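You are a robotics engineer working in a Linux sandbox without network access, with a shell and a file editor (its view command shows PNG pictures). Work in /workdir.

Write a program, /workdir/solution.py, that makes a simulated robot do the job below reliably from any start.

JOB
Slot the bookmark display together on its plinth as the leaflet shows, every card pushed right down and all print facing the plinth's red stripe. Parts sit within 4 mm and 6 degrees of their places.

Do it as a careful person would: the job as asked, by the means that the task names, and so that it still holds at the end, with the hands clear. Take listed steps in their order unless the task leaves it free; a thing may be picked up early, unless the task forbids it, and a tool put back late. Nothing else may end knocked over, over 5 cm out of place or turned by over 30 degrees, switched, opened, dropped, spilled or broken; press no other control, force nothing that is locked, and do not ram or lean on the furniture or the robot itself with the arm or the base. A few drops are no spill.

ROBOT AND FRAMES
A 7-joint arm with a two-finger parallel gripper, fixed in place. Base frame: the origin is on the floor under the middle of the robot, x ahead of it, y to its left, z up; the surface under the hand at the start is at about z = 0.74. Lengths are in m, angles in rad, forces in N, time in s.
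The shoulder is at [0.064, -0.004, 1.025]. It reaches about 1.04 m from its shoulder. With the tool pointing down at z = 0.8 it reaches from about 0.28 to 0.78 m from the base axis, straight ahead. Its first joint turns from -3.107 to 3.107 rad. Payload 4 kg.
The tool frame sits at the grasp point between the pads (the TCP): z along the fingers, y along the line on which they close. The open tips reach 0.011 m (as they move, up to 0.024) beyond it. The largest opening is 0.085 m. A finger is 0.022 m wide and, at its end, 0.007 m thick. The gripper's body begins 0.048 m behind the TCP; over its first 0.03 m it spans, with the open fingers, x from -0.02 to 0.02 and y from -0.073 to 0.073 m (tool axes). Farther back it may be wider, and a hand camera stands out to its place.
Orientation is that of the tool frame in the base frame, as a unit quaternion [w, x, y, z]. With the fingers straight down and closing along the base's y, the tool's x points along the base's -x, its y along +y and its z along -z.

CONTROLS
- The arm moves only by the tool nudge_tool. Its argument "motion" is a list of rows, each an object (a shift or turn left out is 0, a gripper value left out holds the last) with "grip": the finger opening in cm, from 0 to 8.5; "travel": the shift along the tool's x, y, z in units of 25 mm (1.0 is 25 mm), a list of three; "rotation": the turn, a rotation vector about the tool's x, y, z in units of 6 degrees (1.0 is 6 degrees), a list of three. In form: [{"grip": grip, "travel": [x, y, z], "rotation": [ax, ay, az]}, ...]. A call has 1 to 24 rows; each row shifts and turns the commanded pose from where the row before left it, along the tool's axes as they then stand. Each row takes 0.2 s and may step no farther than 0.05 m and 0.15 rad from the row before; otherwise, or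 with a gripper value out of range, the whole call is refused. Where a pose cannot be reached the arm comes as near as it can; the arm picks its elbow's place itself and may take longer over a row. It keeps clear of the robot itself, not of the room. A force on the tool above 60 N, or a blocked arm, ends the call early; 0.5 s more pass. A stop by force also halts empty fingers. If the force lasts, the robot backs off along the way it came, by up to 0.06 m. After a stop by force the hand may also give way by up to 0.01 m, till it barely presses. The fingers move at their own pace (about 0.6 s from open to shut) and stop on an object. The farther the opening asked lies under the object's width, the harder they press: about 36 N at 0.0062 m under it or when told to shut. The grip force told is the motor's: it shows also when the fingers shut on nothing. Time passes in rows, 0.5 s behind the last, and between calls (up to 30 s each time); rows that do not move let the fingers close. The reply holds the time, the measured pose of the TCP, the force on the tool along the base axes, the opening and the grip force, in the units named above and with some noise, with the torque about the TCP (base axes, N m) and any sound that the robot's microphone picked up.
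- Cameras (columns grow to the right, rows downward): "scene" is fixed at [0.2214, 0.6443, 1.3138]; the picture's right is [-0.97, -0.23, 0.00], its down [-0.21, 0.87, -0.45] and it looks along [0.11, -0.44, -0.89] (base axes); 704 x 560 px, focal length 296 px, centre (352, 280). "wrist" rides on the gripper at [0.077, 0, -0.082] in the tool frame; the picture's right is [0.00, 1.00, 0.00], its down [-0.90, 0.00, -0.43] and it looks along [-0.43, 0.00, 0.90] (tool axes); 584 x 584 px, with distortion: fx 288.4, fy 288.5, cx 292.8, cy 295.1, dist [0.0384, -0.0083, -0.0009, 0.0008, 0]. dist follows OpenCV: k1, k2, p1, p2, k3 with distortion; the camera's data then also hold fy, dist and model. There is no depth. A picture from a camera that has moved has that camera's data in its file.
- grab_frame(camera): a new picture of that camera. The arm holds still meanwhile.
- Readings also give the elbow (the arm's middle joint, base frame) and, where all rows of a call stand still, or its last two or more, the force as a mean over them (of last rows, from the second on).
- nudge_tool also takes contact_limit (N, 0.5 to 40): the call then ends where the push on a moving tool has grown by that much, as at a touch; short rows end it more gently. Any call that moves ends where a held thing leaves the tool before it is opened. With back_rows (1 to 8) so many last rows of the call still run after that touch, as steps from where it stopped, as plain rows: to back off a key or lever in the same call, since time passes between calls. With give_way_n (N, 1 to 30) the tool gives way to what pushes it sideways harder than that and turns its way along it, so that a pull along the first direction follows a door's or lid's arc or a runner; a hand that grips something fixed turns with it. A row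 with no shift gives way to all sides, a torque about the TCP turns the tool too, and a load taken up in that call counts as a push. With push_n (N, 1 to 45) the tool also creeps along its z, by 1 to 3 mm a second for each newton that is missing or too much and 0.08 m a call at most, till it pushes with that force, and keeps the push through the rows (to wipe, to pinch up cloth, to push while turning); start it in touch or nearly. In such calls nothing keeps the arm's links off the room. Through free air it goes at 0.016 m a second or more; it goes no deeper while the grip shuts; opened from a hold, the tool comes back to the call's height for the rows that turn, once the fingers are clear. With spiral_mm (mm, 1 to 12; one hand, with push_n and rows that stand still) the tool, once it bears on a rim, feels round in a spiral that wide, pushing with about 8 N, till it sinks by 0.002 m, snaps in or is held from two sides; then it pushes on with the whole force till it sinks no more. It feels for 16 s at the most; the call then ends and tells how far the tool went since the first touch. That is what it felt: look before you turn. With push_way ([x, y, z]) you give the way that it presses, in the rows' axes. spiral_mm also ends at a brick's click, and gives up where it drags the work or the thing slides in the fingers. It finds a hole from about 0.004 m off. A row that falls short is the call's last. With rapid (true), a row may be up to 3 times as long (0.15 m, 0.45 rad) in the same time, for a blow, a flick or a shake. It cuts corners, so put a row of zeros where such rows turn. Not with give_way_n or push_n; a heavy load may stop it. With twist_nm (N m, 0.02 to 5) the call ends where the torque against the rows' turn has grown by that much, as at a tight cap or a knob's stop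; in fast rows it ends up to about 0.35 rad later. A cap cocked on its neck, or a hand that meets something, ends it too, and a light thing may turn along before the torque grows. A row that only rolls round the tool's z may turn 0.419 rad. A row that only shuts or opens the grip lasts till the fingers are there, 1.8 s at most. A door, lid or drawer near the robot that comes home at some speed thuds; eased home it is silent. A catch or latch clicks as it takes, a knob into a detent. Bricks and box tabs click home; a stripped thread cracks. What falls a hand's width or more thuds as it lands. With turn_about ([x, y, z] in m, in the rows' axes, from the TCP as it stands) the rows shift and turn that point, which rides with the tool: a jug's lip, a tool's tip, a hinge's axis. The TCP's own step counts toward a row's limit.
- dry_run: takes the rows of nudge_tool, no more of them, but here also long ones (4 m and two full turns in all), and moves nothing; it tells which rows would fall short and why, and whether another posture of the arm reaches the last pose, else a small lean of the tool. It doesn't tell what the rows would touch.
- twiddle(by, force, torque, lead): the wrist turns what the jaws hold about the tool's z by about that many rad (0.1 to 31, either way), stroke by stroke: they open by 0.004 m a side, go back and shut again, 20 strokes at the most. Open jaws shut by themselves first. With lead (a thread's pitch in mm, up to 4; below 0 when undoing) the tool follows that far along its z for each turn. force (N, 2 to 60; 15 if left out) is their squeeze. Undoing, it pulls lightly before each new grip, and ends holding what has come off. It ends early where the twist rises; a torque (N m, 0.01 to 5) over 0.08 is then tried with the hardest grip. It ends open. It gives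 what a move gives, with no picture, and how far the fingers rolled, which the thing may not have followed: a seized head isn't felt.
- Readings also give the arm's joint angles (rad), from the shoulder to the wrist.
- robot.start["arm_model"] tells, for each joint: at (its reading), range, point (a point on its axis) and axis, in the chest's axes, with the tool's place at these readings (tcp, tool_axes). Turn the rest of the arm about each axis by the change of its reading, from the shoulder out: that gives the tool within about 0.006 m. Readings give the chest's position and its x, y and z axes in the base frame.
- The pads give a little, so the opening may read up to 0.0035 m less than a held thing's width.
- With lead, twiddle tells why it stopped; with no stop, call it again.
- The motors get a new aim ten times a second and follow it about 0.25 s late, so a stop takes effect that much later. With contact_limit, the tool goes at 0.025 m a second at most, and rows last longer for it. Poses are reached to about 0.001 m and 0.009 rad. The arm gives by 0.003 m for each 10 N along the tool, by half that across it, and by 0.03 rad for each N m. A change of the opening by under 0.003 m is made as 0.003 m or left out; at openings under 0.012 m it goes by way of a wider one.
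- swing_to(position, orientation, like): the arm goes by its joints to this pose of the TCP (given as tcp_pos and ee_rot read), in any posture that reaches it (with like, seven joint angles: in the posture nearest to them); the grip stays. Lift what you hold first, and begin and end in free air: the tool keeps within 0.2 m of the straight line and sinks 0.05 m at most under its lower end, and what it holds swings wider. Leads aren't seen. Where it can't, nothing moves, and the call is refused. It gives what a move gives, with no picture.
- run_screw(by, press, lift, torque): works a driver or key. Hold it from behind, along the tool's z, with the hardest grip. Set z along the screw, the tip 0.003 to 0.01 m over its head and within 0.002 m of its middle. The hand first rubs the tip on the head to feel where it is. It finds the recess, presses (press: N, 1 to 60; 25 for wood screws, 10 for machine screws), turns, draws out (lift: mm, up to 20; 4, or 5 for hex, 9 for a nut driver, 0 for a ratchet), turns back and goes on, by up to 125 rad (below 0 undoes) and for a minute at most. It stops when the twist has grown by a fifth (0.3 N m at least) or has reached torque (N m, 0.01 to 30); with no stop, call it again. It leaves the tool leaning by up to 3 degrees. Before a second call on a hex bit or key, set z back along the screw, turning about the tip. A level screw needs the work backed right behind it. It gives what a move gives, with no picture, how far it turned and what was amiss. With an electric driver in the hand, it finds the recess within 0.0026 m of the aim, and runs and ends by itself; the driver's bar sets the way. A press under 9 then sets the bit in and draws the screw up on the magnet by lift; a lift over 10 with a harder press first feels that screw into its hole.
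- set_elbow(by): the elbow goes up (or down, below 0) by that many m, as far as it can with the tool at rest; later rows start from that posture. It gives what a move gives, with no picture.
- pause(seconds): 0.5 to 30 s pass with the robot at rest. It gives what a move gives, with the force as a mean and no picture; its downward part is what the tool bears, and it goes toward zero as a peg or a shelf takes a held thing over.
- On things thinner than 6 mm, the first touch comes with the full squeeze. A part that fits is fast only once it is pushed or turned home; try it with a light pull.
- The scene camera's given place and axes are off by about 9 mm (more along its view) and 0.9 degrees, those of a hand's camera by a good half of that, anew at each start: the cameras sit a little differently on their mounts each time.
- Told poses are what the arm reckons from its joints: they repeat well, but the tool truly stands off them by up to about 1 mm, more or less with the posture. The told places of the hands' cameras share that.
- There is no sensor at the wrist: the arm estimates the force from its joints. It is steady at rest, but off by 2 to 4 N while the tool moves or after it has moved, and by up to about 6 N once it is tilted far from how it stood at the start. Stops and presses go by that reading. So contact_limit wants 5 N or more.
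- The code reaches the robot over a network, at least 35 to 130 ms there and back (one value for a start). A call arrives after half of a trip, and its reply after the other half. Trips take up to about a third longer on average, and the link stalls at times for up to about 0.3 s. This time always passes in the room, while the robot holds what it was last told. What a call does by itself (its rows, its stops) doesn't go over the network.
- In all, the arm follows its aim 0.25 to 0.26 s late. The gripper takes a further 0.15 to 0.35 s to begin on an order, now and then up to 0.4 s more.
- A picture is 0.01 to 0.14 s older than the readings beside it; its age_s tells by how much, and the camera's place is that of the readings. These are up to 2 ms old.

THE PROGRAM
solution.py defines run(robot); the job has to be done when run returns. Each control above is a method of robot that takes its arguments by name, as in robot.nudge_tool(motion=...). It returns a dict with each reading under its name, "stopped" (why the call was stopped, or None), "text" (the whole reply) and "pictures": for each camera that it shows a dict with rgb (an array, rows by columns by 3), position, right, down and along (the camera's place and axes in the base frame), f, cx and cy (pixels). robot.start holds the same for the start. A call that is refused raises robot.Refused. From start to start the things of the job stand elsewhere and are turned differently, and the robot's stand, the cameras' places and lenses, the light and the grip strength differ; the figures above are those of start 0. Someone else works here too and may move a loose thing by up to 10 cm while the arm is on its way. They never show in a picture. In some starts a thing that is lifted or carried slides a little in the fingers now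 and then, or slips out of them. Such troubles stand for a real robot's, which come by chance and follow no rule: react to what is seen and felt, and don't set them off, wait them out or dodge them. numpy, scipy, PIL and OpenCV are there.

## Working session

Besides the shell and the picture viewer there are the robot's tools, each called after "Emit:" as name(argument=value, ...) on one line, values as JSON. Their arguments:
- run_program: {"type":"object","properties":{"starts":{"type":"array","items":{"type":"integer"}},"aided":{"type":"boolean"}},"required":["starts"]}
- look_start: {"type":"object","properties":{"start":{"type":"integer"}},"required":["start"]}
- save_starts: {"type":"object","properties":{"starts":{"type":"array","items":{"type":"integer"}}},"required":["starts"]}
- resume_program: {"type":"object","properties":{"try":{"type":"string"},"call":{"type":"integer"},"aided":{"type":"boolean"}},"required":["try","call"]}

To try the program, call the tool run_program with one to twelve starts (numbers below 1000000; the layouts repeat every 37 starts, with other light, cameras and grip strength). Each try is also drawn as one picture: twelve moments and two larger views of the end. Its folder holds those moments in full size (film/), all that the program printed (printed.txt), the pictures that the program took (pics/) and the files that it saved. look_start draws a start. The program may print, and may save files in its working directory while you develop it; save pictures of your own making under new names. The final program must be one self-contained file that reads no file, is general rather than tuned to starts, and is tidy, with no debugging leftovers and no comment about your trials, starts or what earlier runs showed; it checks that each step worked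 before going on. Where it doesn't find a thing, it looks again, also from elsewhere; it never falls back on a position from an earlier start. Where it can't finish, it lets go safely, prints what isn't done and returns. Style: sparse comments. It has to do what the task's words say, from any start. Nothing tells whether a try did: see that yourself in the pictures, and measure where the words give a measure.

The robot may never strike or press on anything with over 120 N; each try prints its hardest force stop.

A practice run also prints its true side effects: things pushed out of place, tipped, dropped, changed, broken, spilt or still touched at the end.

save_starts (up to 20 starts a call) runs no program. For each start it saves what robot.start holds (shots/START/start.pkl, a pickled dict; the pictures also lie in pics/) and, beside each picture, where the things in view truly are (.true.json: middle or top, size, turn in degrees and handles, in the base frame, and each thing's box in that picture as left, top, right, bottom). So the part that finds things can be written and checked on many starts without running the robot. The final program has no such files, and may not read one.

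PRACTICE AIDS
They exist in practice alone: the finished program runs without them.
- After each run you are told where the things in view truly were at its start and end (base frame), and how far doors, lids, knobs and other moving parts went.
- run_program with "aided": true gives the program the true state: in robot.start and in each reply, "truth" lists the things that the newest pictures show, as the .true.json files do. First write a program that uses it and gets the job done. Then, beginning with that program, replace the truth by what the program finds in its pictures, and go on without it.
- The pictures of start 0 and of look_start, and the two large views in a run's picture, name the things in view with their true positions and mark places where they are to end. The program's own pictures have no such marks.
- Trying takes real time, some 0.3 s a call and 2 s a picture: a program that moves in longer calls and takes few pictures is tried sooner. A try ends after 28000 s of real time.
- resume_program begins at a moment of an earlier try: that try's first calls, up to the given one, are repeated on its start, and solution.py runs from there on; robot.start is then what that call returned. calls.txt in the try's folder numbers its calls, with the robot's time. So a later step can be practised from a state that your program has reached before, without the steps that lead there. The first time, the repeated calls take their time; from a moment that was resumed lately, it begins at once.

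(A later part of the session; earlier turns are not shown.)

```bash
cd /workdir; cat > tab.py <<'E'
import json,pickle,numpy as np
T={}
for i in range(37):
    s=pickle.load(open(f'shots/{i}/start.pkl','rb'))
    th=[]
    for c in ['scene','wrist']:
        for t in json.load(open(f'shots/{i}/pics/000_{c}.true.json'))['things']:
            if not any(t['name']==u['name'] and t['centre']==u['centre'] for u in th): th.append(t)
    T[i]=th
    def f(n,k=None):
        l=[t for t in th if t['name'].startswith(n) and (k is None or t['size'][1]==k)]
        if not l: return '      -       '
        t=l[0];c=t['centre']
        return 'r%.2f a%3.0f y%4.0f'%(np.hypot(c[0],c[1]),np.degrees(np.arctan2(c[1],c[0])),t['yaw'])
    print('%2d'%i,'|',f('display'),'|',f('yellow'),'|',f('header'),'|',f('divider'),'|',f('bookmark'),'|',s['tcp_pos'],len(th), set(tuple(t['size']) for t in th)-set(tuple(t['size']) for t in T[0]),th[0]['foot_top_z'])
pickle.dump(T,open('truth.pkl','wb'))
E
python3 tab.py
```

```text
 0 | r0.62 a 49 y 134 | r0.62 a 22 y -26 | r0.74 a 30 y -26 | r0.69 a 66 y -13 | r0.90 a 50 y -41 | [0.4069, 0.36, 0.9843] 11 set() [0.74, 0.752]
 1 | r0.57 a 54 y -25 | r0.50 a 31 y -50 | r0.64 a 33 y -50 | r0.59 a 78 y -48 | r0.81 a 49 y -54 | [0.3141, 0.2776, 1.0083] 11 set() [0.74, 0.752]
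 2 | r0.61 a 51 y 102 | r0.49 a 20 y -47 | r0.63 a 26 y -47 | r0.59 a 73 y -35 |       -        | [0.0024, 0.4597, 0.9859] 9 set() [0.74, 0.752]
 3 | r0.57 a 52 y  50 | r0.49 a 26 y -53 | r0.63 a 28 y -53 | r0.62 a 73 y -31 |       -        | [0.1803, 0.423, 1.0032] 10 set() [0.74, 0.752]
 4 | r0.63 a 50 y-149 | r0.58 a 26 y -20 | r0.70 a 34 y -20 | r0.63 a 72 y -57 |       -        | [0.0034, 0.4583, 1.057] 9 set() [0.74, 0.752]
 5 | r0.61 a 41 y-154 | r0.64 a 17 y -15 | r0.73 a 27 y -15 | r0.60 a 61 y -68 | r0.90 a 41 y -55 | [0.4639, 0.2833, 1.0372] 11 set() [0.74, 0.752]
 6 | r0.53 a 43 y-178 | r0.50 a 10 y -38 | r0.62 a 19 y -38 | r0.54 a 68 y -23 |       -        | [0.1074, 0.4108, 0.9847] 9 set() [0.74, 0.752]
 7 | r0.61 a 53 y -13 | r0.55 a 31 y -70 | r0.70 a 29 y -70 | r0.68 a 73 y -77 |       -        | [-0.0207, 0.376, 1.0715] 8 set() [0.74, 0.752]
 8 | r0.58 a 50 y-134 | r0.57 a 22 y -29 | r0.69 a 29 y -29 | r0.64 a 70 y -51 |       -        | [-0.003, 0.3766, 1.0801] 8 set() [0.74, 0.752]
 9 | r0.47 a 48 y  61 | r0.52 a 24 y -42 | r0.66 a 30 y -42 | r0.60 a 71 y -18 | r0.79 a 45 y -49 | [0.4722, 0.2692, 1.0681] 10 set() [0.74, 0.752]
10 | r0.67 a 49 y  16 | r0.55 a 27 y -47 | r0.69 a 31 y -47 | r0.65 a 69 y -59 |       -        | [0.0711, 0.4542, 1.0217] 9 set() [0.74, 0.752]
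11 | r0.61 a 44 y  63 | r0.54 a 22 y -53 | r0.68 a 25 y -53 | r0.67 a 66 y -77 |       -        | [0.0484, 0.4658, 1.0042] 9 set() [0.74, 0.752]
12 | r0.59 a 45 y-148 | r0.62 a 21 y -24 | r0.73 a 29 y -24 | r0.59 a 66 y -57 |       -        | [0.4825, 0.25, 1.0011] 9 set() [0.74, 0.752]
13 | r0.62 a 53 y -47 | r0.64 a 31 y -24 | r0.76 a 37 y -24 | r0.64 a 72 y -69 | r0.92 a 44 y -48 | [0.4356, 0.317, 1.0072] 10 set() [0.74, 0.752]
14 | r0.58 a 44 y-123 | r0.66 a 10 y -16 | r0.73 a 21 y -16 | r0.60 a 62 y -43 |       -        | [0.4423, 0.2727, 1.0774] 10 set() [0.74, 0.752]
15 | r0.59 a 39 y-122 | r0.52 a 11 y -27 | r0.62 a 22 y -27 | r0.64 a 61 y -36 | r0.85 a 40 y -52 | [0.4761, 0.3118, 1.0156] 11 set() [0.74, 0.752]
16 | r0.58 a 43 y -34 | r0.54 a 22 y -66 | r0.68 a 23 y -66 | r0.62 a 70 y -35 | r0.81 a 39 y -47 | [0.3998, 0.279, 1.0569] 10 set() [0.74, 0.752]
17 | r0.58 a 42 y-137 | r0.56 a 24 y -56 | r0.70 a 26 y -56 | r0.63 a 67 y -39 | r0.84 a 46 y -53 | [0.4868, 0.2419, 1.0627] 10 set() [0.74, 0.752]
18 | r0.59 a 54 y-143 | r0.49 a 35 y -43 | r0.64 a 38 y -43 | r0.69 a 72 y -67 |       -        | [0.0652, 0.455, 1.0023] 9 set() [0.74, 0.752]
19 | r0.55 a 58 y-131 | r0.58 a 36 y -35 | r0.72 a 40 y -35 | r0.73 a 72 y -51 |       -        | [0.4154, 0.0801, 1.0838] 8 set() [0.74, 0.752]
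20 | r0.49 a 53 y -43 | r0.51 a 25 y -52 | r0.65 a 28 y -52 | r0.49 a 76 y -45 | r0.83 a 53 y -56 | [0.2425, 0.391, 1.0376] 11 set() [0.74, 0.752]
21 | r0.56 a 35 y  73 | r0.50 a 10 y -72 | r0.64 a 12 y -72 | r0.51 a 61 y -50 |       -        | [0.1906, 0.4183, 1.0148] 9 set() [0.74, 0.752]
22 | r0.48 a 37 y -49 | r0.56 a 13 y -51 | r0.69 a 18 y -51 | r0.44 a 66 y -31 |       -        | [0.1438, 0.4205, 1.0075] 9 set() [0.74, 0.752]
23 | r0.63 a 52 y -43 | r0.50 a 27 y -67 | r0.65 a 26 y -67 | r0.63 a 69 y -43 |       -        | [0.4568, 0.2015, 1.0275] 9 set() [0.74, 0.752]
24 | r0.51 a 40 y-144 | r0.50 a 14 y -72 | r0.64 a 15 y -72 | r0.46 a 63 y -44 |       -        | [0.5354, 0.0939, 1.0196] 9 set() [0.74, 0.752]
25 | r0.53 a 33 y  34 | r0.53 a 12 y -75 | r0.68 a 13 y -75 | r0.58 a 61 y -15 |       -        | [0.4421, 0.1262, 1.0315] 9 set() [0.74, 0.752]
26 | r0.55 a 42 y -41 | r0.62 a 18 y -41 | r0.74 a 23 y -41 | r0.66 a 63 y -43 |       -        | [0.4668, 0.1662, 0.9951] 9 set() [0.74, 0.752]
27 | r0.63 a 39 y -34 | r0.64 a 22 y -61 | r0.79 a 23 y -61 | r0.63 a 64 y -18 |       -        | [0.3032, 0.3745, 1.0327] 9 set() [0.74, 0.752]
28 | r0.51 a 49 y -33 | r0.48 a 20 y -53 | r0.62 a 24 y -53 | r0.62 a 71 y -52 |       -        | [0.1933, 0.3915, 1.0285] 9 set() [0.74, 0.752]
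29 | r0.63 a 44 y 162 | r0.60 a 21 y -73 | r0.74 a 20 y -73 | r0.58 a 66 y -55 | r0.87 a 41 y -46 | [0.3167, 0.3858, 0.9974] 11 set() [0.74, 0.752]
30 | r0.65 a 48 y-160 | r0.54 a 22 y -49 | r0.68 a 26 y -49 | r0.61 a 69 y -58 |       -        | [0.4845, 0.232, 0.992] 9 set() [0.74, 0.752]
31 | r0.51 a 43 y 130 | r0.48 a 20 y -61 | r0.62 a 22 y -61 | r0.58 a 68 y -31 |       -        | [0.4928, 0.0939, 0.9823] 9 set() [0.74, 0.752]
32 | r0.60 a 52 y -99 | r0.54 a 27 y -66 | r0.68 a 26 y -66 | r0.60 a 75 y -59 | r0.85 a 47 y -38 | [0.3207, 0.3295, 0.9852] 11 set() [0.74, 0.752]
33 | r0.55 a 44 y -31 | r0.56 a 20 y -36 | r0.68 a 26 y -36 | r0.59 a 70 y -74 |       -        | [0.518, 0.1512, 0.9935] 9 set() [0.74, 0.752]
34 | r0.46 a 52 y 144 | r0.52 a 30 y -49 | r0.66 a 33 y -49 | r0.57 a 78 y -50 |       -        | [0.0246, 0.4592, 1.0092] 9 set() [0.74, 0.752]
35 | r0.58 a 44 y 165 | r0.57 a 15 y -36 | r0.69 a 23 y -36 | r0.53 a 68 y -45 | r0.87 a 38 y -39 | [0.4538, 0.2927, 1.0351] 11 set() [0.74, 0.752]
36 | r0.53 a 51 y -40 | r0.45 a 19 y -53 | r0.58 a 24 y -53 | r0.58 a 74 y -26 |       -        | [0.1021, 0.4853, 0.9989] 9 set() [0.74, 0.752]
```

View /workdir/v/sc0.png

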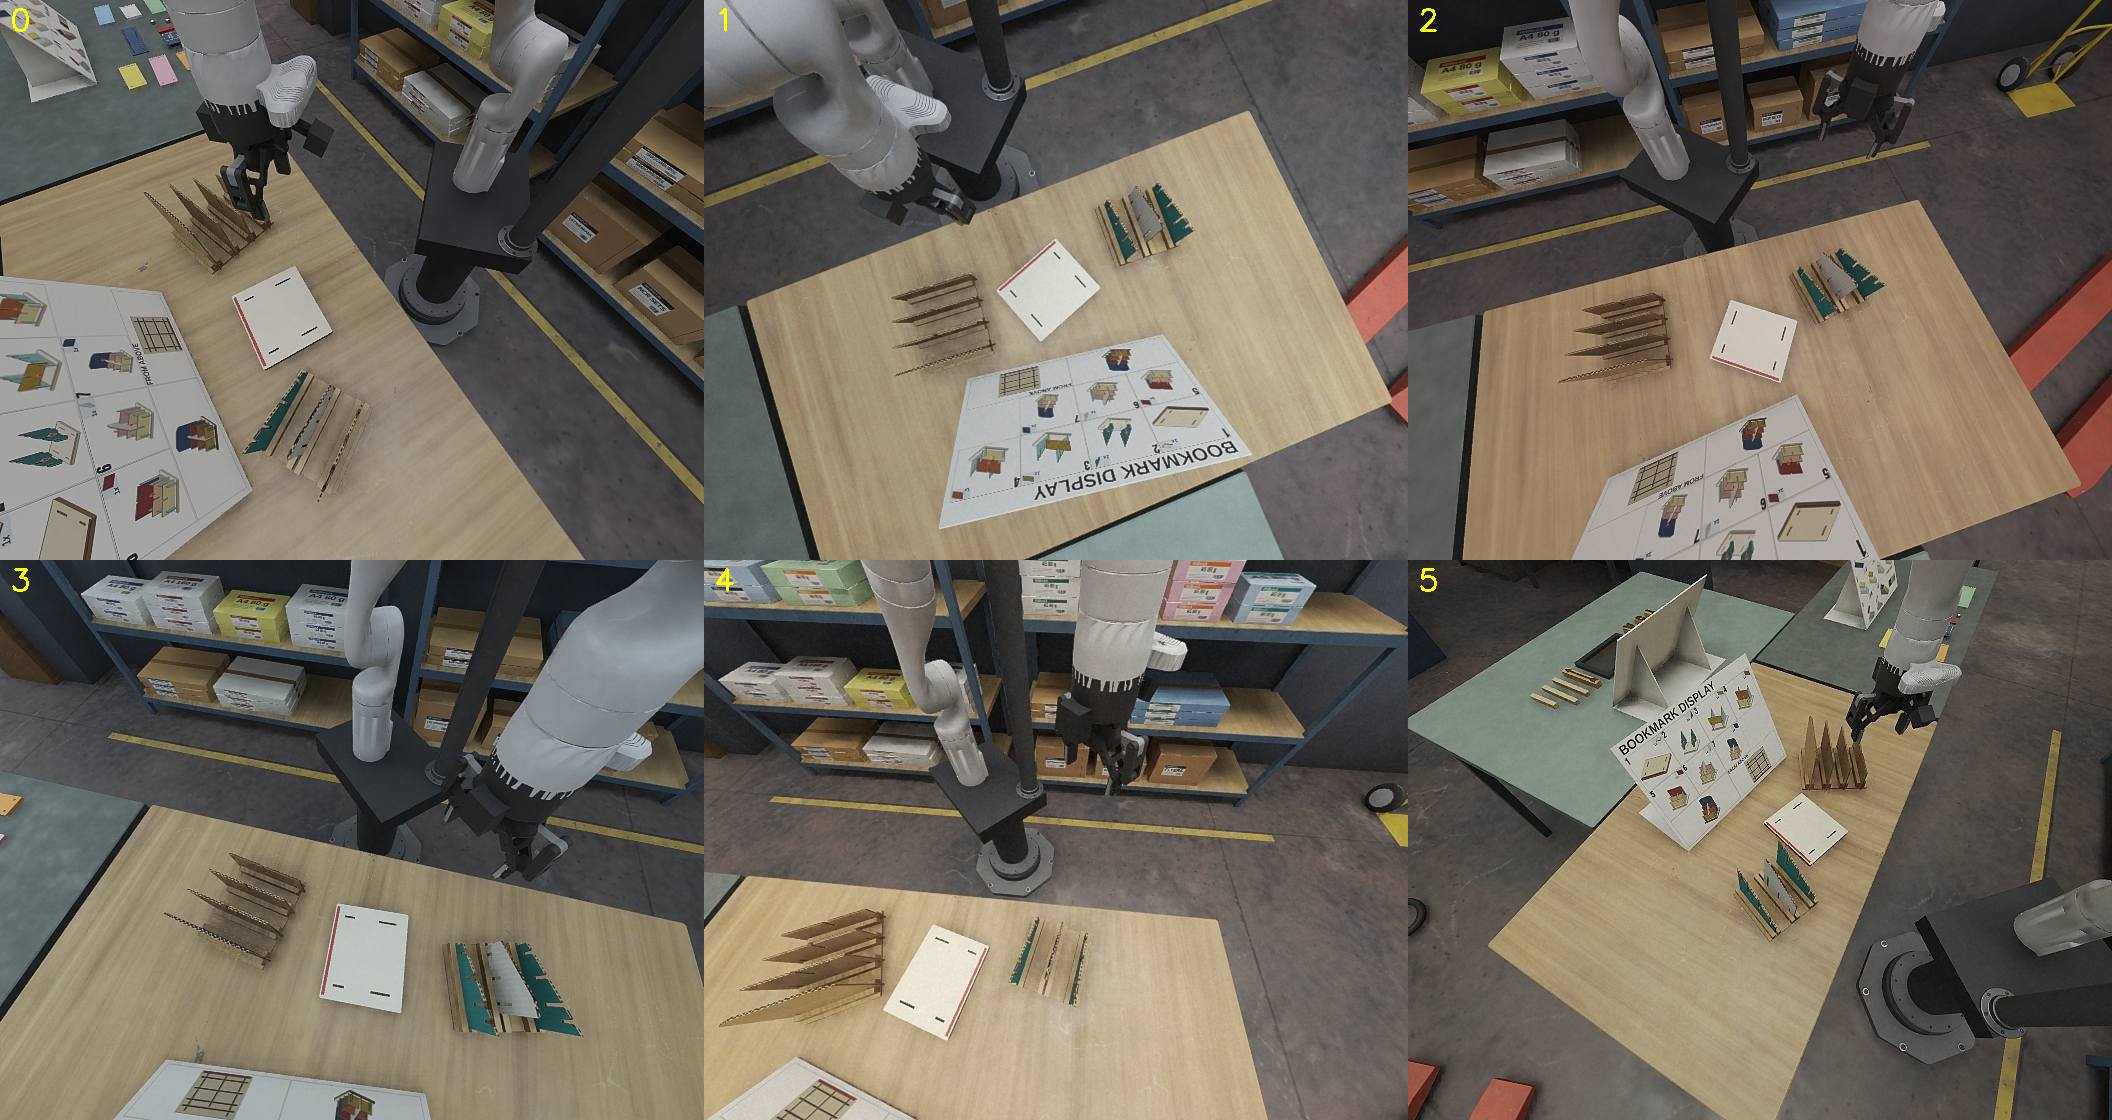

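```bash
cd /workdir; mkdir -p dev; cat > dev/base.py <<'E'
import numpy as np, cv2, pickle, time
from scipy.spatial.transform import Rotation as Rot

def q2R(q): return Rot.from_quat([q[1],q[2],q[3],q[0]]).as_matrix()
def R2q(R):
    x,y,z,w=Rot.from_matrix(R).as_quat(); return [float(w),float(x),float(y),float(z)]
def Rz(a): return Rot.from_rotvec([0,0,a]).as_matrix()
def down(yaw,pitch=0.0):
    # tool x along the heading yaw; pitch>0 swings the fingers toward -x
    c,s=np.cos(yaw),np.sin(yaw)
    R=np.array([[c,s,0],[s,-c,0],[0,0,-1.0]])
    return R@Rot.from_rotvec([0,-pitch,0]).as_matrix()
CAM=np.array([0.077,0,-0.082])
def look_pose(target,yaw,elev,dist):
    # elev: angle of the view from the vertical
    R=down(yaw,elev-np.radians(25.6))
    al=R@np.array([-0.432,0,0.902])
    return np.array(target)-al*dist-R@CAM,R

class Arm:
    def __init__(s,robot):
        s.r=robot; s.last=robot.start; s.p=np.array(s.last['tcp_pos']); s.R=q2R(s.last['ee_rot']); s.shots=[]
    def rows(s,p,R,step=0.045,turn=0.14):
        d=np.array(p)-s.p; rv=Rot.from_matrix(s.R.T@R).as_rotvec()
        n=max(1,int(np.ceil(max(np.linalg.norm(d)/step,np.linalg.norm(rv)/turn))))
        out=[];Rc=s.R.copy()
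        for i in range(n):
            out.append({'travel':(Rc.T@d/n/0.025).tolist(),'rotation':(rv/n/np.radians(6)).tolist()})
            Rc=Rc@Rot.from_rotvec(rv/n).as_matrix()
        return out
    def go(s,p,R=None,grip=None,step=0.045,**kw):
        R=s.R if R is None else R
        rows=s.rows(p,R,step)
        if grip is not None: rows[0]['grip']=grip*100
        for i in range(0,len(rows),24):
            s.last=s.r.nudge_tool(motion=rows[i:i+24],**kw)
        s.p=np.array(s.last['tcp_pos']); s.R=q2R(s.last['ee_rot'])
        print('go',np.round(p,4),'err',np.round((s.p-p)*1000,1),np.round(np.degrees(Rot.from_matrix(R.T@s.R).as_rotvec()),2),s.last['stopped'],s.last['wrist_force'],s.last['time'],s.last['joint angles'])
        return s.last
    def swing(s,p,R,**kw):
        s.last=s.r.swing_to(position=[float(x) for x in p],orientation=R2q(R),**kw)
        s.p=np.array(s.last['tcp_pos']); s.R=q2R(s.last['ee_rot'])
        print('swing',np.round(p,4),'err',np.round((s.p-p)*1000,1),s.last['stopped'],s.last['time'],s.last['joint angles'])
    def shot(s,cam='wrist',tag=''):
        r=s.r.grab_frame(camera=cam)
        pic=r['pictures'][cam]; pic=dict(pic); pic['tag']=tag; pic['tcp']=r.get('tcp_pos'); pic['q']=r.get('ee_rot'); pic['truth']=r.get('truth'); pic['opening']=r.get('opening')
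        s.shots.append(pic)
        return pic
    def save(s): pickle.dump(s.shots,open('shots.pkl','wb'))
E
cat > dev/e1.py <<'E'
def run(robot):
    a=Arm(robot)
    print(robot.start.keys()); print(robot.start['truth'])
    L=np.array([0.572,0.691,0.873]); yaw=np.radians(-41); ex=np.array([np.cos(yaw),np.sin(yaw),0]); ey=np.array([-ex[1],ex[0],0])
    head=np.arctan2(-ey[1],-ey[0])
    a.go(a.p+[0,0,0.08])
    print(a.last['text']); print(a.last.keys())
    C=L-0.02*ey
    up=ey*0.45+np.array([0,0,0.89])
    p,R=look_pose(C-0.05*up*-1,head,np.radians(55),0.30); a.go(p,R); a.shot()
    for dx,du in [(-0.14,0.08),(-0.05,0.08),(0.05,0.08),(0.14,0.08),(0.14,-0.01),(0.05,-0.01),(-0.05,-0.01),(-0.14,-0.01)]:
        p,R=look_pose(C+dx*ex+du*up,head,np.radians(55),0.17); a.go(p,R); a.shot()
    a.save()
E
cat dev/base.py dev/e1.py > solution.py
```

```text
(no output)
```

Emit:
run_program(starts=[0], aided=true)

```text
start 0: the program ran to its end; ended at 21 s after 19 calls; force stops 0; side effects: none; picture: runs/004_start0/film.png
truly, at the start (base frame, m): display plinth middle [0.407, 0.468, 0.746], turned 134.0 degrees; yellow tier card middle [0.576, 0.238, 0.781], turned -26.0 degrees; orange tier card middle [0.597, 0.282, 0.793], turned -26.0 degrees; red tier card middle [0.618, 0.325, 0.804], turned -26.0 degrees; header card middle [0.639, 0.368, 0.818], turned -26.0 degrees; side card middle [0.334, 0.633, 0.809], turned -13.0 degrees; side card middle [0.226, 0.658, 0.809], turned -13.0 degrees; divider card middle [0.278, 0.635, 0.813], turned -13.0 degrees; grooved card holder middle [0.608, 0.303, 0.753], turned -26.0 degrees; grooved card holder middle [0.28, 0.645, 0.753], turned 77.0 degrees; bookmark display leaflet middle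 [0.572, 0.691, 0.873], turned -41.0 degrees
truly, at the end (base frame, m): display plinth middle [0.407, 0.468, 0.746], turned 134.0 degrees; side card middle [0.334, 0.633, 0.809], turned -13.0 degrees; side card middle [0.226, 0.658, 0.809], turned -13.0 degrees; divider card middle [0.278, 0.635, 0.813], turned -13.0 degrees; bookmark display leaflet middle [0.572, 0.691, 0.873], turned -41.0 degrees; grooved card holder middle [0.28, 0.645, 0.753], turned 77.0 degrees
0.14, 0.184, 0.026], 'yaw': -26.0, 'tilt': 0, 'foot_top_z': [0.74, 0.766]}, {'name': 'grooved card holder', 'centre': [0.28, 0.645, 0.753], 'size': [0.14, 0.15, 0.026], 'yaw': 77.0, 'tilt': 0, 'foot_top_z': [0.74, 0.766]}, {'name': 'bookmark display leaflet', 'centre': [0.572, 0.691, 0.873], 'size': [0.42, 0.193, 0.265], 'yaw': -41.0, 'tilt': 0, 'foot_top_z': [0.74, 1.005]}]
go [0.4069 0.36   1.0643] err [-0.2  0.   0. ] [-0.11 -0.11  0.  ] None [-0.5, -0.3, -0.8] 1.0 [0.796, 0.457, -0.01, 1.204, 0.005, 1.477, 2.337]
time: 1.0
tcp_pos: [0.4067, 0.36, 1.0643]
ee_rot: [0.002, 0.0, 1.0, 0.001]
wrist_force: [-0.5, -0.3, -0.8]
ft_torque: [-0.17, 0.22, -0.27]
opening: 0.0852
grasp_force: 0.0
joint angles: [0.796, 0.457, -0.01, 1.204, 0.005, 1.477, 2.337]
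elbow: [0.194, 0.1288, 1.402]
joints allow a turn about the tool's z of: [6.109, -0.873]
chest position: [0.0001, -0.0001, 1.0248]
chest axes: [[1.0, 0.0, -0.0001], [0.0, 1.0, 0.0], [0.0001, 0.0, 1.0]]
dict_keys(['stopped', 'text', 'time', 'tcp_pos', 'ee_rot', 'wrist_force', 'ft_torque', 'opening', 'grasp_force', 'joint angles', 'elbow', "joints allow a turn about the tool's z of", 'chest position', 'chest axes', 'truth', 'pictures'])
go [0.4828 0.5884 1.056 ] err [ 0.3  0.4 -0.3] [-0.06  0.37 -0.2 ] None [-1.3, 0.0, 2.1] 3.1 [0.887, 0.684, -0.183, 0.977, 0.222, 0.991, 2.925]
go [0.4559 0.7708 1.0081] err [  4.8 -36.2   8.7] [-0.26 -0.4   0.18] None [-1.2, 0.6, 0.3] 5.9 [1.114, 1.194, -0.112, 0.038, 0.239, 1.405, 2.889]
go [0.5238 0.7118 1.0081] err [-22.3   5.    2.4] [-0.04 -0.57  0.23] None [-0.8, 0.7, 1.1] 8.7 [1.054, 1.204, 0.005, 0.031, 0.096, 1.393, 2.948]
go [0.5993 0.6462 1.0081] err [-0.3 -0.2  0.2] [-0.21 -0.11 -0.1 ] None [-2.0, 2.0, 0.9] 13.4 [0.85, 1.227, -1.335, 0.093, 1.344, 1.379, 3.058]
go [0.6672 0.5871 1.0081] err [-32.8  25.8   0.1] [ 0.22 -0.52 -0.21] None [-2.0, 1.2, -0.1] 15.9 [0.745, 1.26, -1.869, 0.204, 1.854, 1.415, 3.053]
go [0.6406 0.5566 0.928 ] err [-0.5  0.3  0.4] [ 0.15 -0.22  0.07] None [-2.1, 0.9, 1.2] 17.3 [0.426, 1.398, -1.799, 0.798, 1.798, 1.375, 2.763]
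go [0.5727 0.6156 0.928 ] err [ 1.2 -0.3 -0.8] [0.01 0.23 0.31] None [-0.7, 0.7, 0.9] 18.3 [0.552, 1.388, -1.77, 0.812, 1.826, 1.396, 2.623]
go [0.4972 0.6812 0.928 ] err [-1.   0.3  1. ] [-0.32  0.13 -0.13] None [-1.5, 1.2, 0.6] 19.6 [0.728, 1.374, -1.735, 0.749, 1.85, 1.407, 2.522]
go [0.4293 0.7403 0.928 ] err [ 1.9 -1.1 -1.2] [ 0.38  0.03 -0.09] None [-0.5, 1.2, 0.4] 20.6 [0.93, 1.367, -1.696, 0.576, 1.88, 1.405, 2.489]
```

```bash
cd /workdir; ls runs/004_start0 runs/004_start0/pics; cat runs/004_start0/calls.txt | cut -c1-200 | head -8; cat > mont.py <<'E'
import sys,pickle,cv2,numpy as np
def mont(ims,cols):
    h=max(i.shape[0] for i in ims);w=max(i.shape[1] for i in ims)
    rows=-(-len(ims)//cols);o=np.zeros((rows*h,cols*w,3),np.uint8)
    for k,i in enumerate(ims): o[k//cols*h:k//cols*h+i.shape[0],k%cols*w:k%cols*w+i.shape[1]]=i
    return o
if __name__=='__main__':
    S=pickle.load(open(sys.argv[1]+'/shots.pkl','rb'))
    idx=eval(sys.argv[2]); cols=int(sys.argv[3]); sc=float(sys.argv[4]); rot=len(sys.argv)>5
    ims=[]
    for i in idx:
        im=S[i]['rgb'][:,:,::-1].copy()
        if rot: im=im[::-1,::-1].copy()
        im=cv2.resize(im,None,fx=sc,fy=sc,interpolation=cv2.INTER_CUBIC if sc>1 else cv2.INTER_AREA)
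        cv2.putText(im,f"{i} {S[i].get('tag','')}",(5,20),0,0.6,(0,255,255),2); ims.append(im)
    cv2.imwrite('v/m.png',mont(ims,cols))
E
python3 mont.py runs/004_start0 "range(9)" 3 1 r
```

```text
runs/004_start0:
calls.txt
film
film.png
pics
printed.txt
shots.pkl
solution.py

runs/004_start0/pics:
000_scene.json
000_scene.png
000_wrist.json
000_wrist.png
003_wrist.json
003_wrist.png
006_wrist.json
006_wrist.png
008_wrist.json
008_wrist.png
011_wrist.json
011_wrist.png
013_wrist.json
013_wrist.png
015_wrist.json
015_wrist.png
017_wrist.json
017_wrist.png
020_wrist.json
020_wrist.png
022_wrist.json
022_wrist.png
1 1.0 s nudge_tool
2 3.1 s nudge_tool
3 3.2 s grab_frame
4 5.9 s nudge_tool
5 5.9 s grab_frame
6 8.7 s nudge_tool
7 8.8 s grab_frame
8 13.4 s nudge_tool
```

View /workdir/v/m.png

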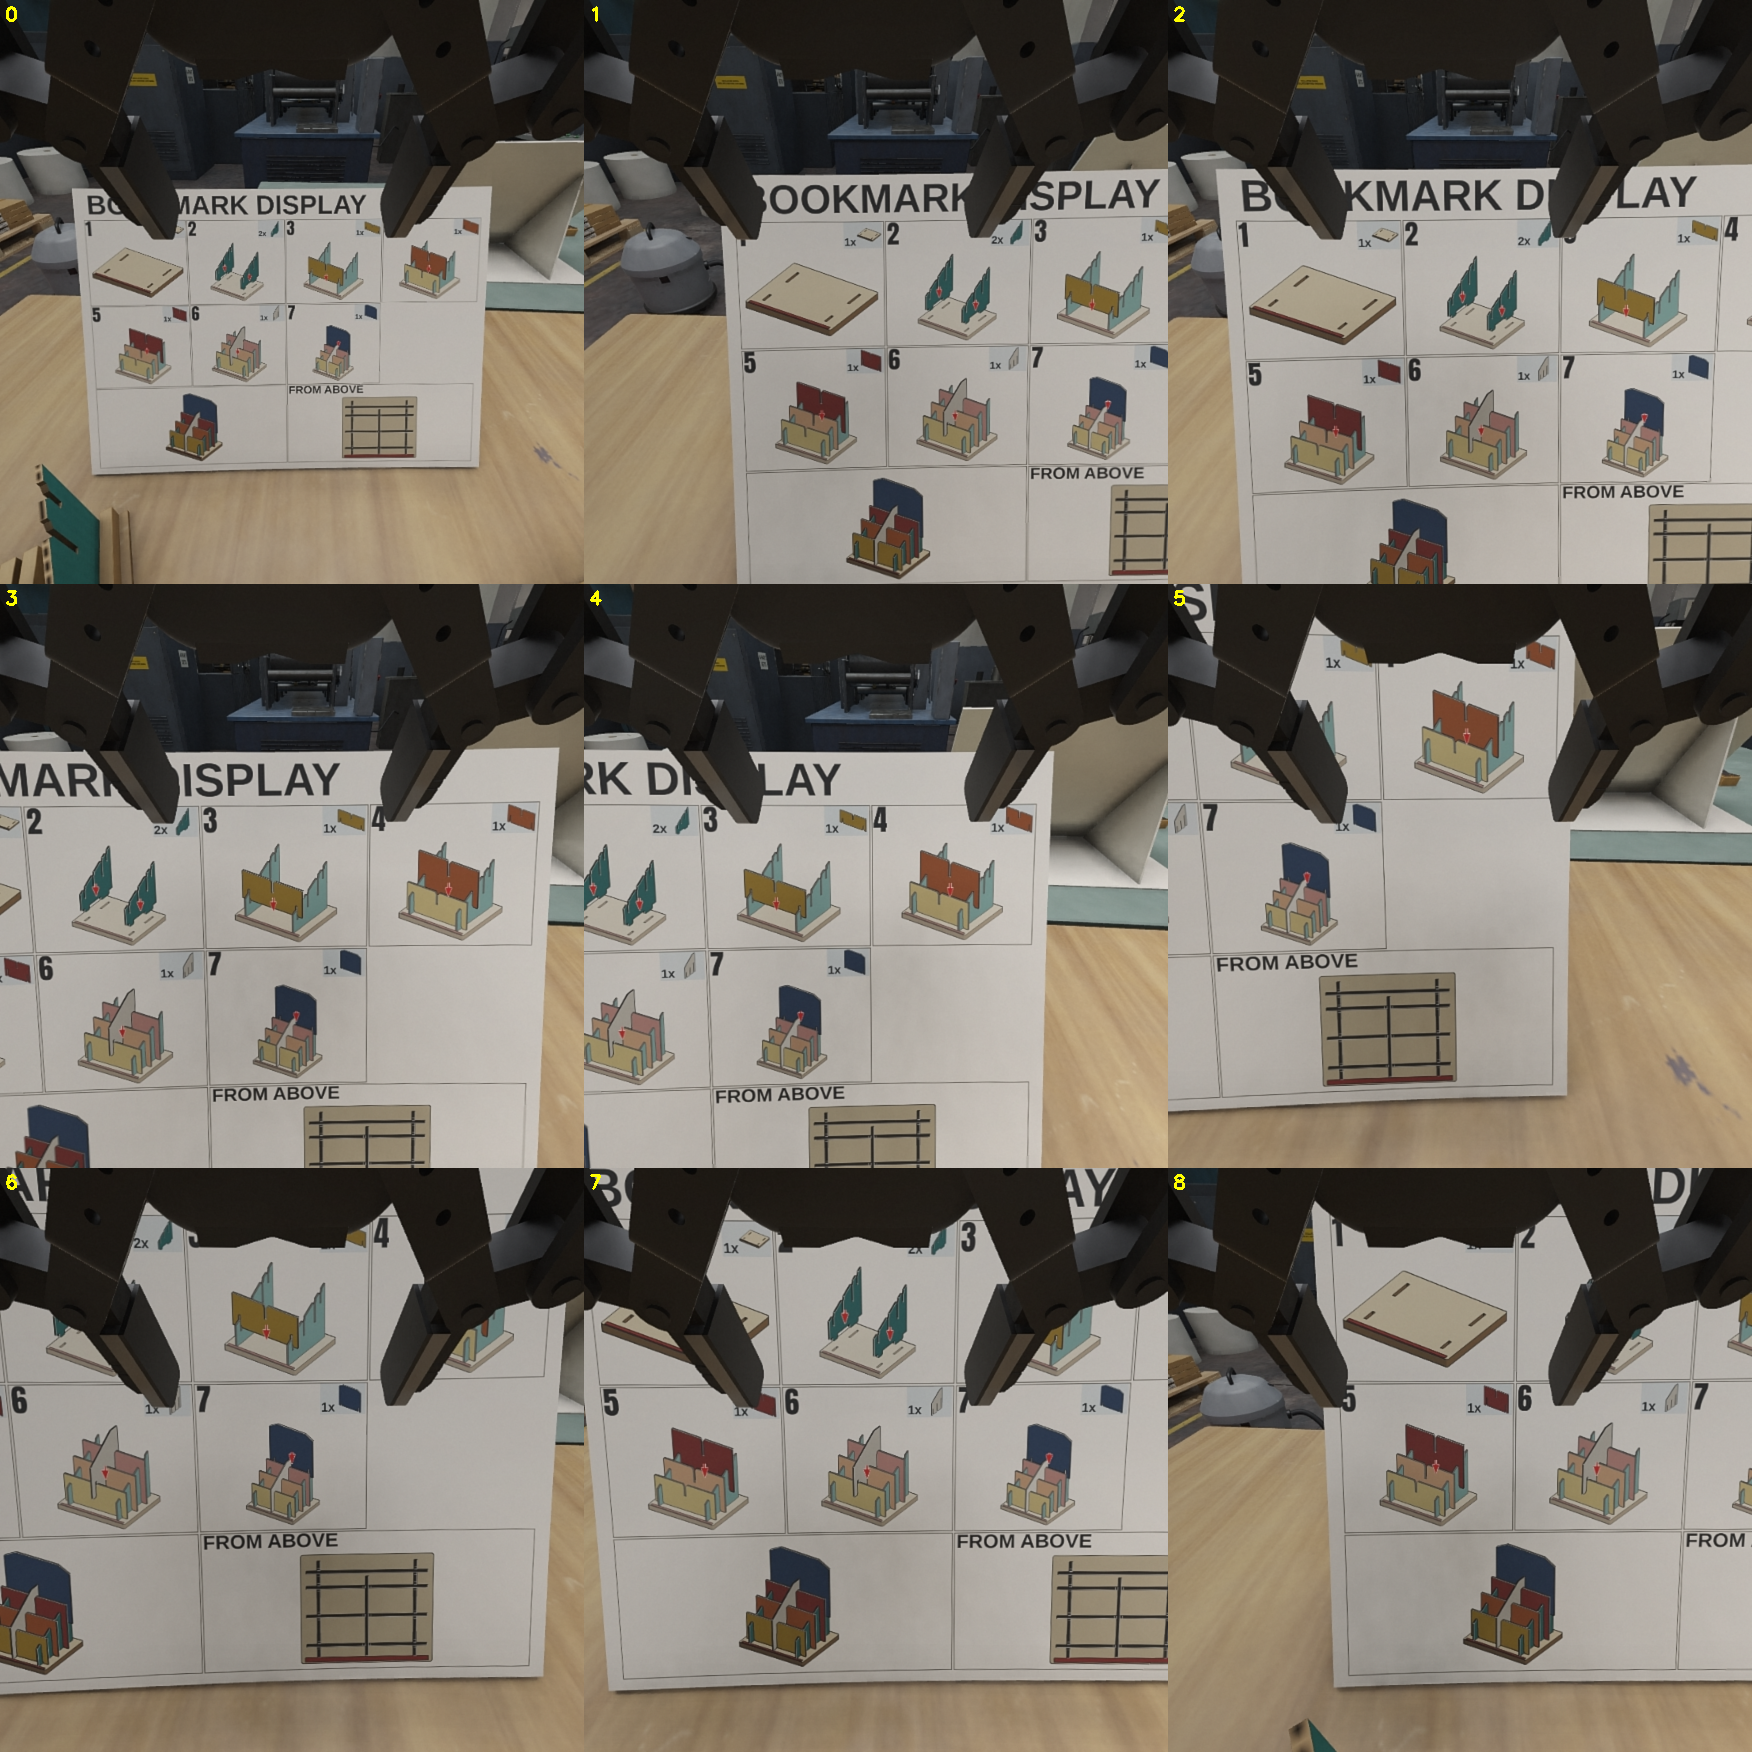

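```bash
cd /workdir; python3 - <<'E'
import pickle,cv2,numpy as np
S=pickle.load(open('runs/004_start0/shots.pkl','rb'))
def c(i,x0,y0,x1,y1,s=4):
    im=S[i]['rgb'][::-1,::-1,::-1][y0:y1,x0:x1]
    return cv2.resize(im,None,fx=s,fy=s,interpolation=cv2.INTER_CUBIC)
from mont import mont
cv2.imwrite('v/m.png',mont([c(7,210,80,360,220),c(6,200,80,350,220),c(6,40,240,190,380),c(6,210,240,360,380),c(7,130,370,280,510),c(6,290,370,440,510)],3))
E
cat > dev/e2.py <<'E'
def run(robot):
    a=Arm(robot)
    T={}
    for t in robot.start['truth']: T.setdefault(t['name'],[]).append(t)
    a.go(a.p+[0,0,0.05])
    P=np.array([0.407,0.468,0.752]); head=np.radians(49+180)
    for el,d in [(25.6,0.25),(10,0.2),(0,0.17)]:
        p,R=look_pose(P,head,np.radians(el),d); a.go(p,R); a.shot(tag='plinth')
    a.go(a.p+[0,0,0.12])
    H=np.array([0.608,0.303,0.80])
    for hd,el,d in [(-26-90,25.6,0.3),(-26-90,50,0.28),(-26-180,25.6,0.30),(-26-180,45,0.30),(-26-135,45,0.3)]:
        p,R=look_pose(H,np.radians(hd),np.radians(el),d); a.go(p,R); a.shot(tag='tiers')
    a.go(a.p+[0,0,0.08])
    H=np.array([0.28,0.645,0.81])
    for hd,el,d in [(77+180,25.6,0.3),(77+180,45,0.28),(77+135,45,0.28),(77+90,45,0.26),(77+90,25,0.26)]:
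        p,R=look_pose(H,np.radians(hd),np.radians(el),d); a.go(p,R); a.shot(tag='sides')
    a.save()
E
cat dev/base.py dev/e2.py > solution.py
```

```text
(no output)
```

View /workdir/v/m.png

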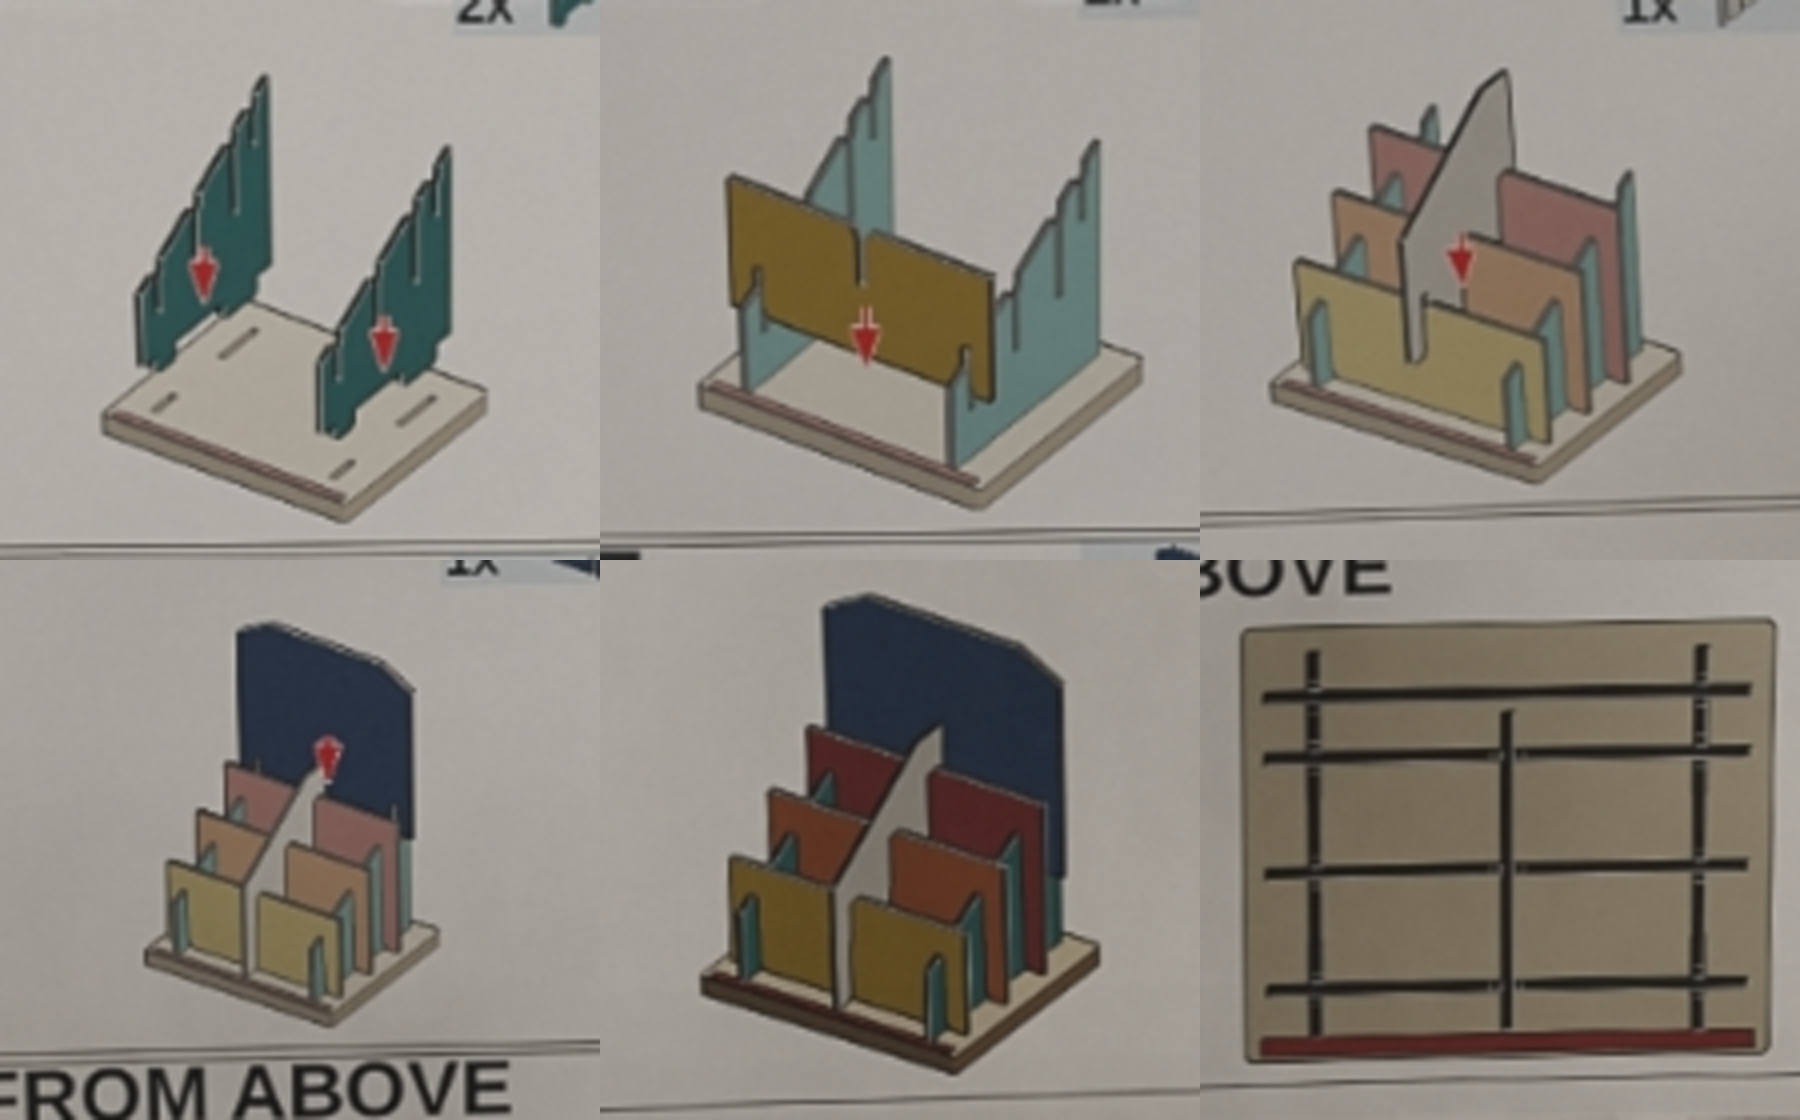

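Emit:
run_program(starts=[0], aided=true)

```text
start 0: the program ran to its end; ended at 28 s after 29 calls; force stops 0; side effects: none; picture: runs/005_start0/film.png
truly, at the start (base frame, m): display plinth middle [0.407, 0.468, 0.746], turned 134.0 degrees; yellow tier card middle [0.576, 0.238, 0.781], turned -26.0 degrees; orange tier card middle [0.597, 0.282, 0.793], turned -26.0 degrees; red tier card middle [0.618, 0.325, 0.804], turned -26.0 degrees; header card middle [0.639, 0.368, 0.818], turned -26.0 degrees; side card middle [0.334, 0.633, 0.809], turned -13.0 degrees; side card middle [0.226, 0.658, 0.809], turned -13.0 degrees; divider card middle [0.278, 0.635, 0.813], turned -13.0 degrees; grooved card holder middle [0.608, 0.303, 0.753], turned -26.0 degrees; grooved card holder middle [0.28, 0.645, 0.753], turned 77.0 degrees; bookmark display leaflet middle [0.572, 0.691, 0.873], turned -41.0 degrees
truly, at the end (base frame, m): display plinth middle [0.407, 0.468, 0.746], turned 134.0 degrees; yellow tier card middle [0.576, 0.238, 0.781], turned -26.0 degrees; orange tier card middle [0.597, 0.282, 0.793], turned -26.0 degrees; header card middle [0.639, 0.368, 0.818], turned -26.0 degrees; side card middle [0.334, 0.633, 0.809], turned -13.0 degrees; side card middle [0.226, 0.658, 0.809], turned -13.0 degrees; divider card middle [0.278, 0.635, 0.813], turned -13.0 degrees; grooved card holder middle [0.28, 0.645, 0.753], turned 77.0 degrees; bookmark display leaflet middle [0.572, 0.691, 0.873], turned -41.0 degrees
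go [0.4069 0.36   1.0343] err [-0.5 -0.3  0. ] [0. 0. 0.] None [-0.4, -0.1, -0.5] 0.9 [0.799, 0.468, -0.003, 1.285, 0.002, 1.388, 2.337]
go [0.3867 0.4446 0.8955] err [-0.2  1.2 -0. ] [ 0.11  0.3  -0.18] None [0.2, 0.5, 0.8] 2.9 [0.827, 0.719, -0.202, 1.323, 0.148, 1.121, 2.955]
go [0.4184 0.4811 0.8493] err [ 0.5 -0.3  1.1] [-0.3  -0.32  0.22] None [-0.5, 0.6, 1.1] 4.2 [0.862, 1.108, -0.188, 0.684, 0.133, 1.625, 3.011]
go [0.4293 0.4937 0.8148] err [-3.4 -4.3  7.2] [ 0.23 -2.96 -0.11] None [0.7, 0.7, 0.5] 5.8 [0.909, 1.45, -0.489, 0.042, 0.459, 2.049, 3.061]
go [0.4259 0.4894 0.942 ] err [ 1.000e+00  1.000e-01 -1.168e+02] [-0.39 -0.2  -0.18] None [-0.2, 0.8, 0.4] 6.7 [0.904, 1.44, -0.492, 0.056, 0.454, 2.042, 3.061]
go [0.5849 0.2557 0.9886] err [-16.8  22.5 -14.8] [-0.01  1.75  1.48] None [0.1, -0.3, 0.5] 10.0 [0.105, 1.302, -1.932, 1.005, 1.524, 2.047, 3.061]
go [0.5596 0.2037 0.9372] err [-0.4 -0.6  0.2] [ 0.05 -0.07 -0.01] None [-0.6, 1.8, 0.0] 11.4 [-0.424, 1.457, -2.035, 1.677, 1.478, 1.595, 2.958]
go [0.5607 0.3261 0.9886] err [ 0.2  0.5 -0.9] [0.36 0.03 0.24] None [0.1, 0.7, -0.1] 14.4 [0.176, 1.107, -1.503, 0.902, 1.157, 1.81, 1.574]
go [0.5071 0.3522 0.9604] err [ 0.5 -0.2  0.5] [-0.45 -0.1   0.23] None [-0.2, 0.2, 1.1] 15.6 [0.26, 1.016, -1.396, 1.325, 1.307, 1.686, 1.171]
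go [0.5019 0.2665 0.9604] err [-0.6  0.5  0.6] [ 0.04  0.04 -0.28] None [-1.8, 0.2, 0.9] 17.4 [-0.187, 1.052, -1.698, 1.737, 1.363, 1.497, 1.88]
go [0.5013 0.267  1.041 ] err [ 0.7 -0.1  0.3] [0.08 0.48 0.23] None [-1.7, 0.1, 1.1] 18.6 [-0.18, 0.951, -1.78, 1.562, 1.246, 1.614, 2.002]
go [0.2682 0.5937 0.9986] err [-0.2 -1.2 -2.1] [ 0.31  0.54 -0.09] None [0.4, 0.4, -0.7] 20.9 [0.935, 1.143, -1.539, 0.681, 1.272, 1.89, 2.831]
go [0.2579 0.5494 0.9563] err [-0.4  0.6  0.1] [-0.03 -0.68  0.28] None [-0.6, 1.2, 0.2] 22.3 [0.525, 1.138, -1.672, 1.532, 1.381, 1.424, 2.374]
go [0.1968 0.593  0.9563] err [-0.1  0.3 -0.2] [ 0.01 -0.11 -0.42] None [-0.7, -0.2, 0.5] 24.1 [0.918, 1.052, -1.419, 1.288, 1.374, 1.597, 1.545]
go [0.1982 0.6639 0.9421] err [-0.4 -0.5 -0.4] [0.06 0.16 0.27] None [-0.5, -1.0, 0.3] 26.0 [1.36, 1.22, -1.161, 0.401, 1.388, 1.859, 1.253]
go [0.2471 0.6526 0.9629] err [-0.1  0.2 -0.3] [ 0.08  0.08 -0.14] None [-0.5, 0.5, 1.1] 28.0 [1.148, 1.199, -1.316, 0.339, 1.196, 1.838, 1.422]
```

```bash
cd /workdir; python3 mont.py runs/005_start0 "range(1,13)" 4 0.85 r
```

```text
(no output)
```

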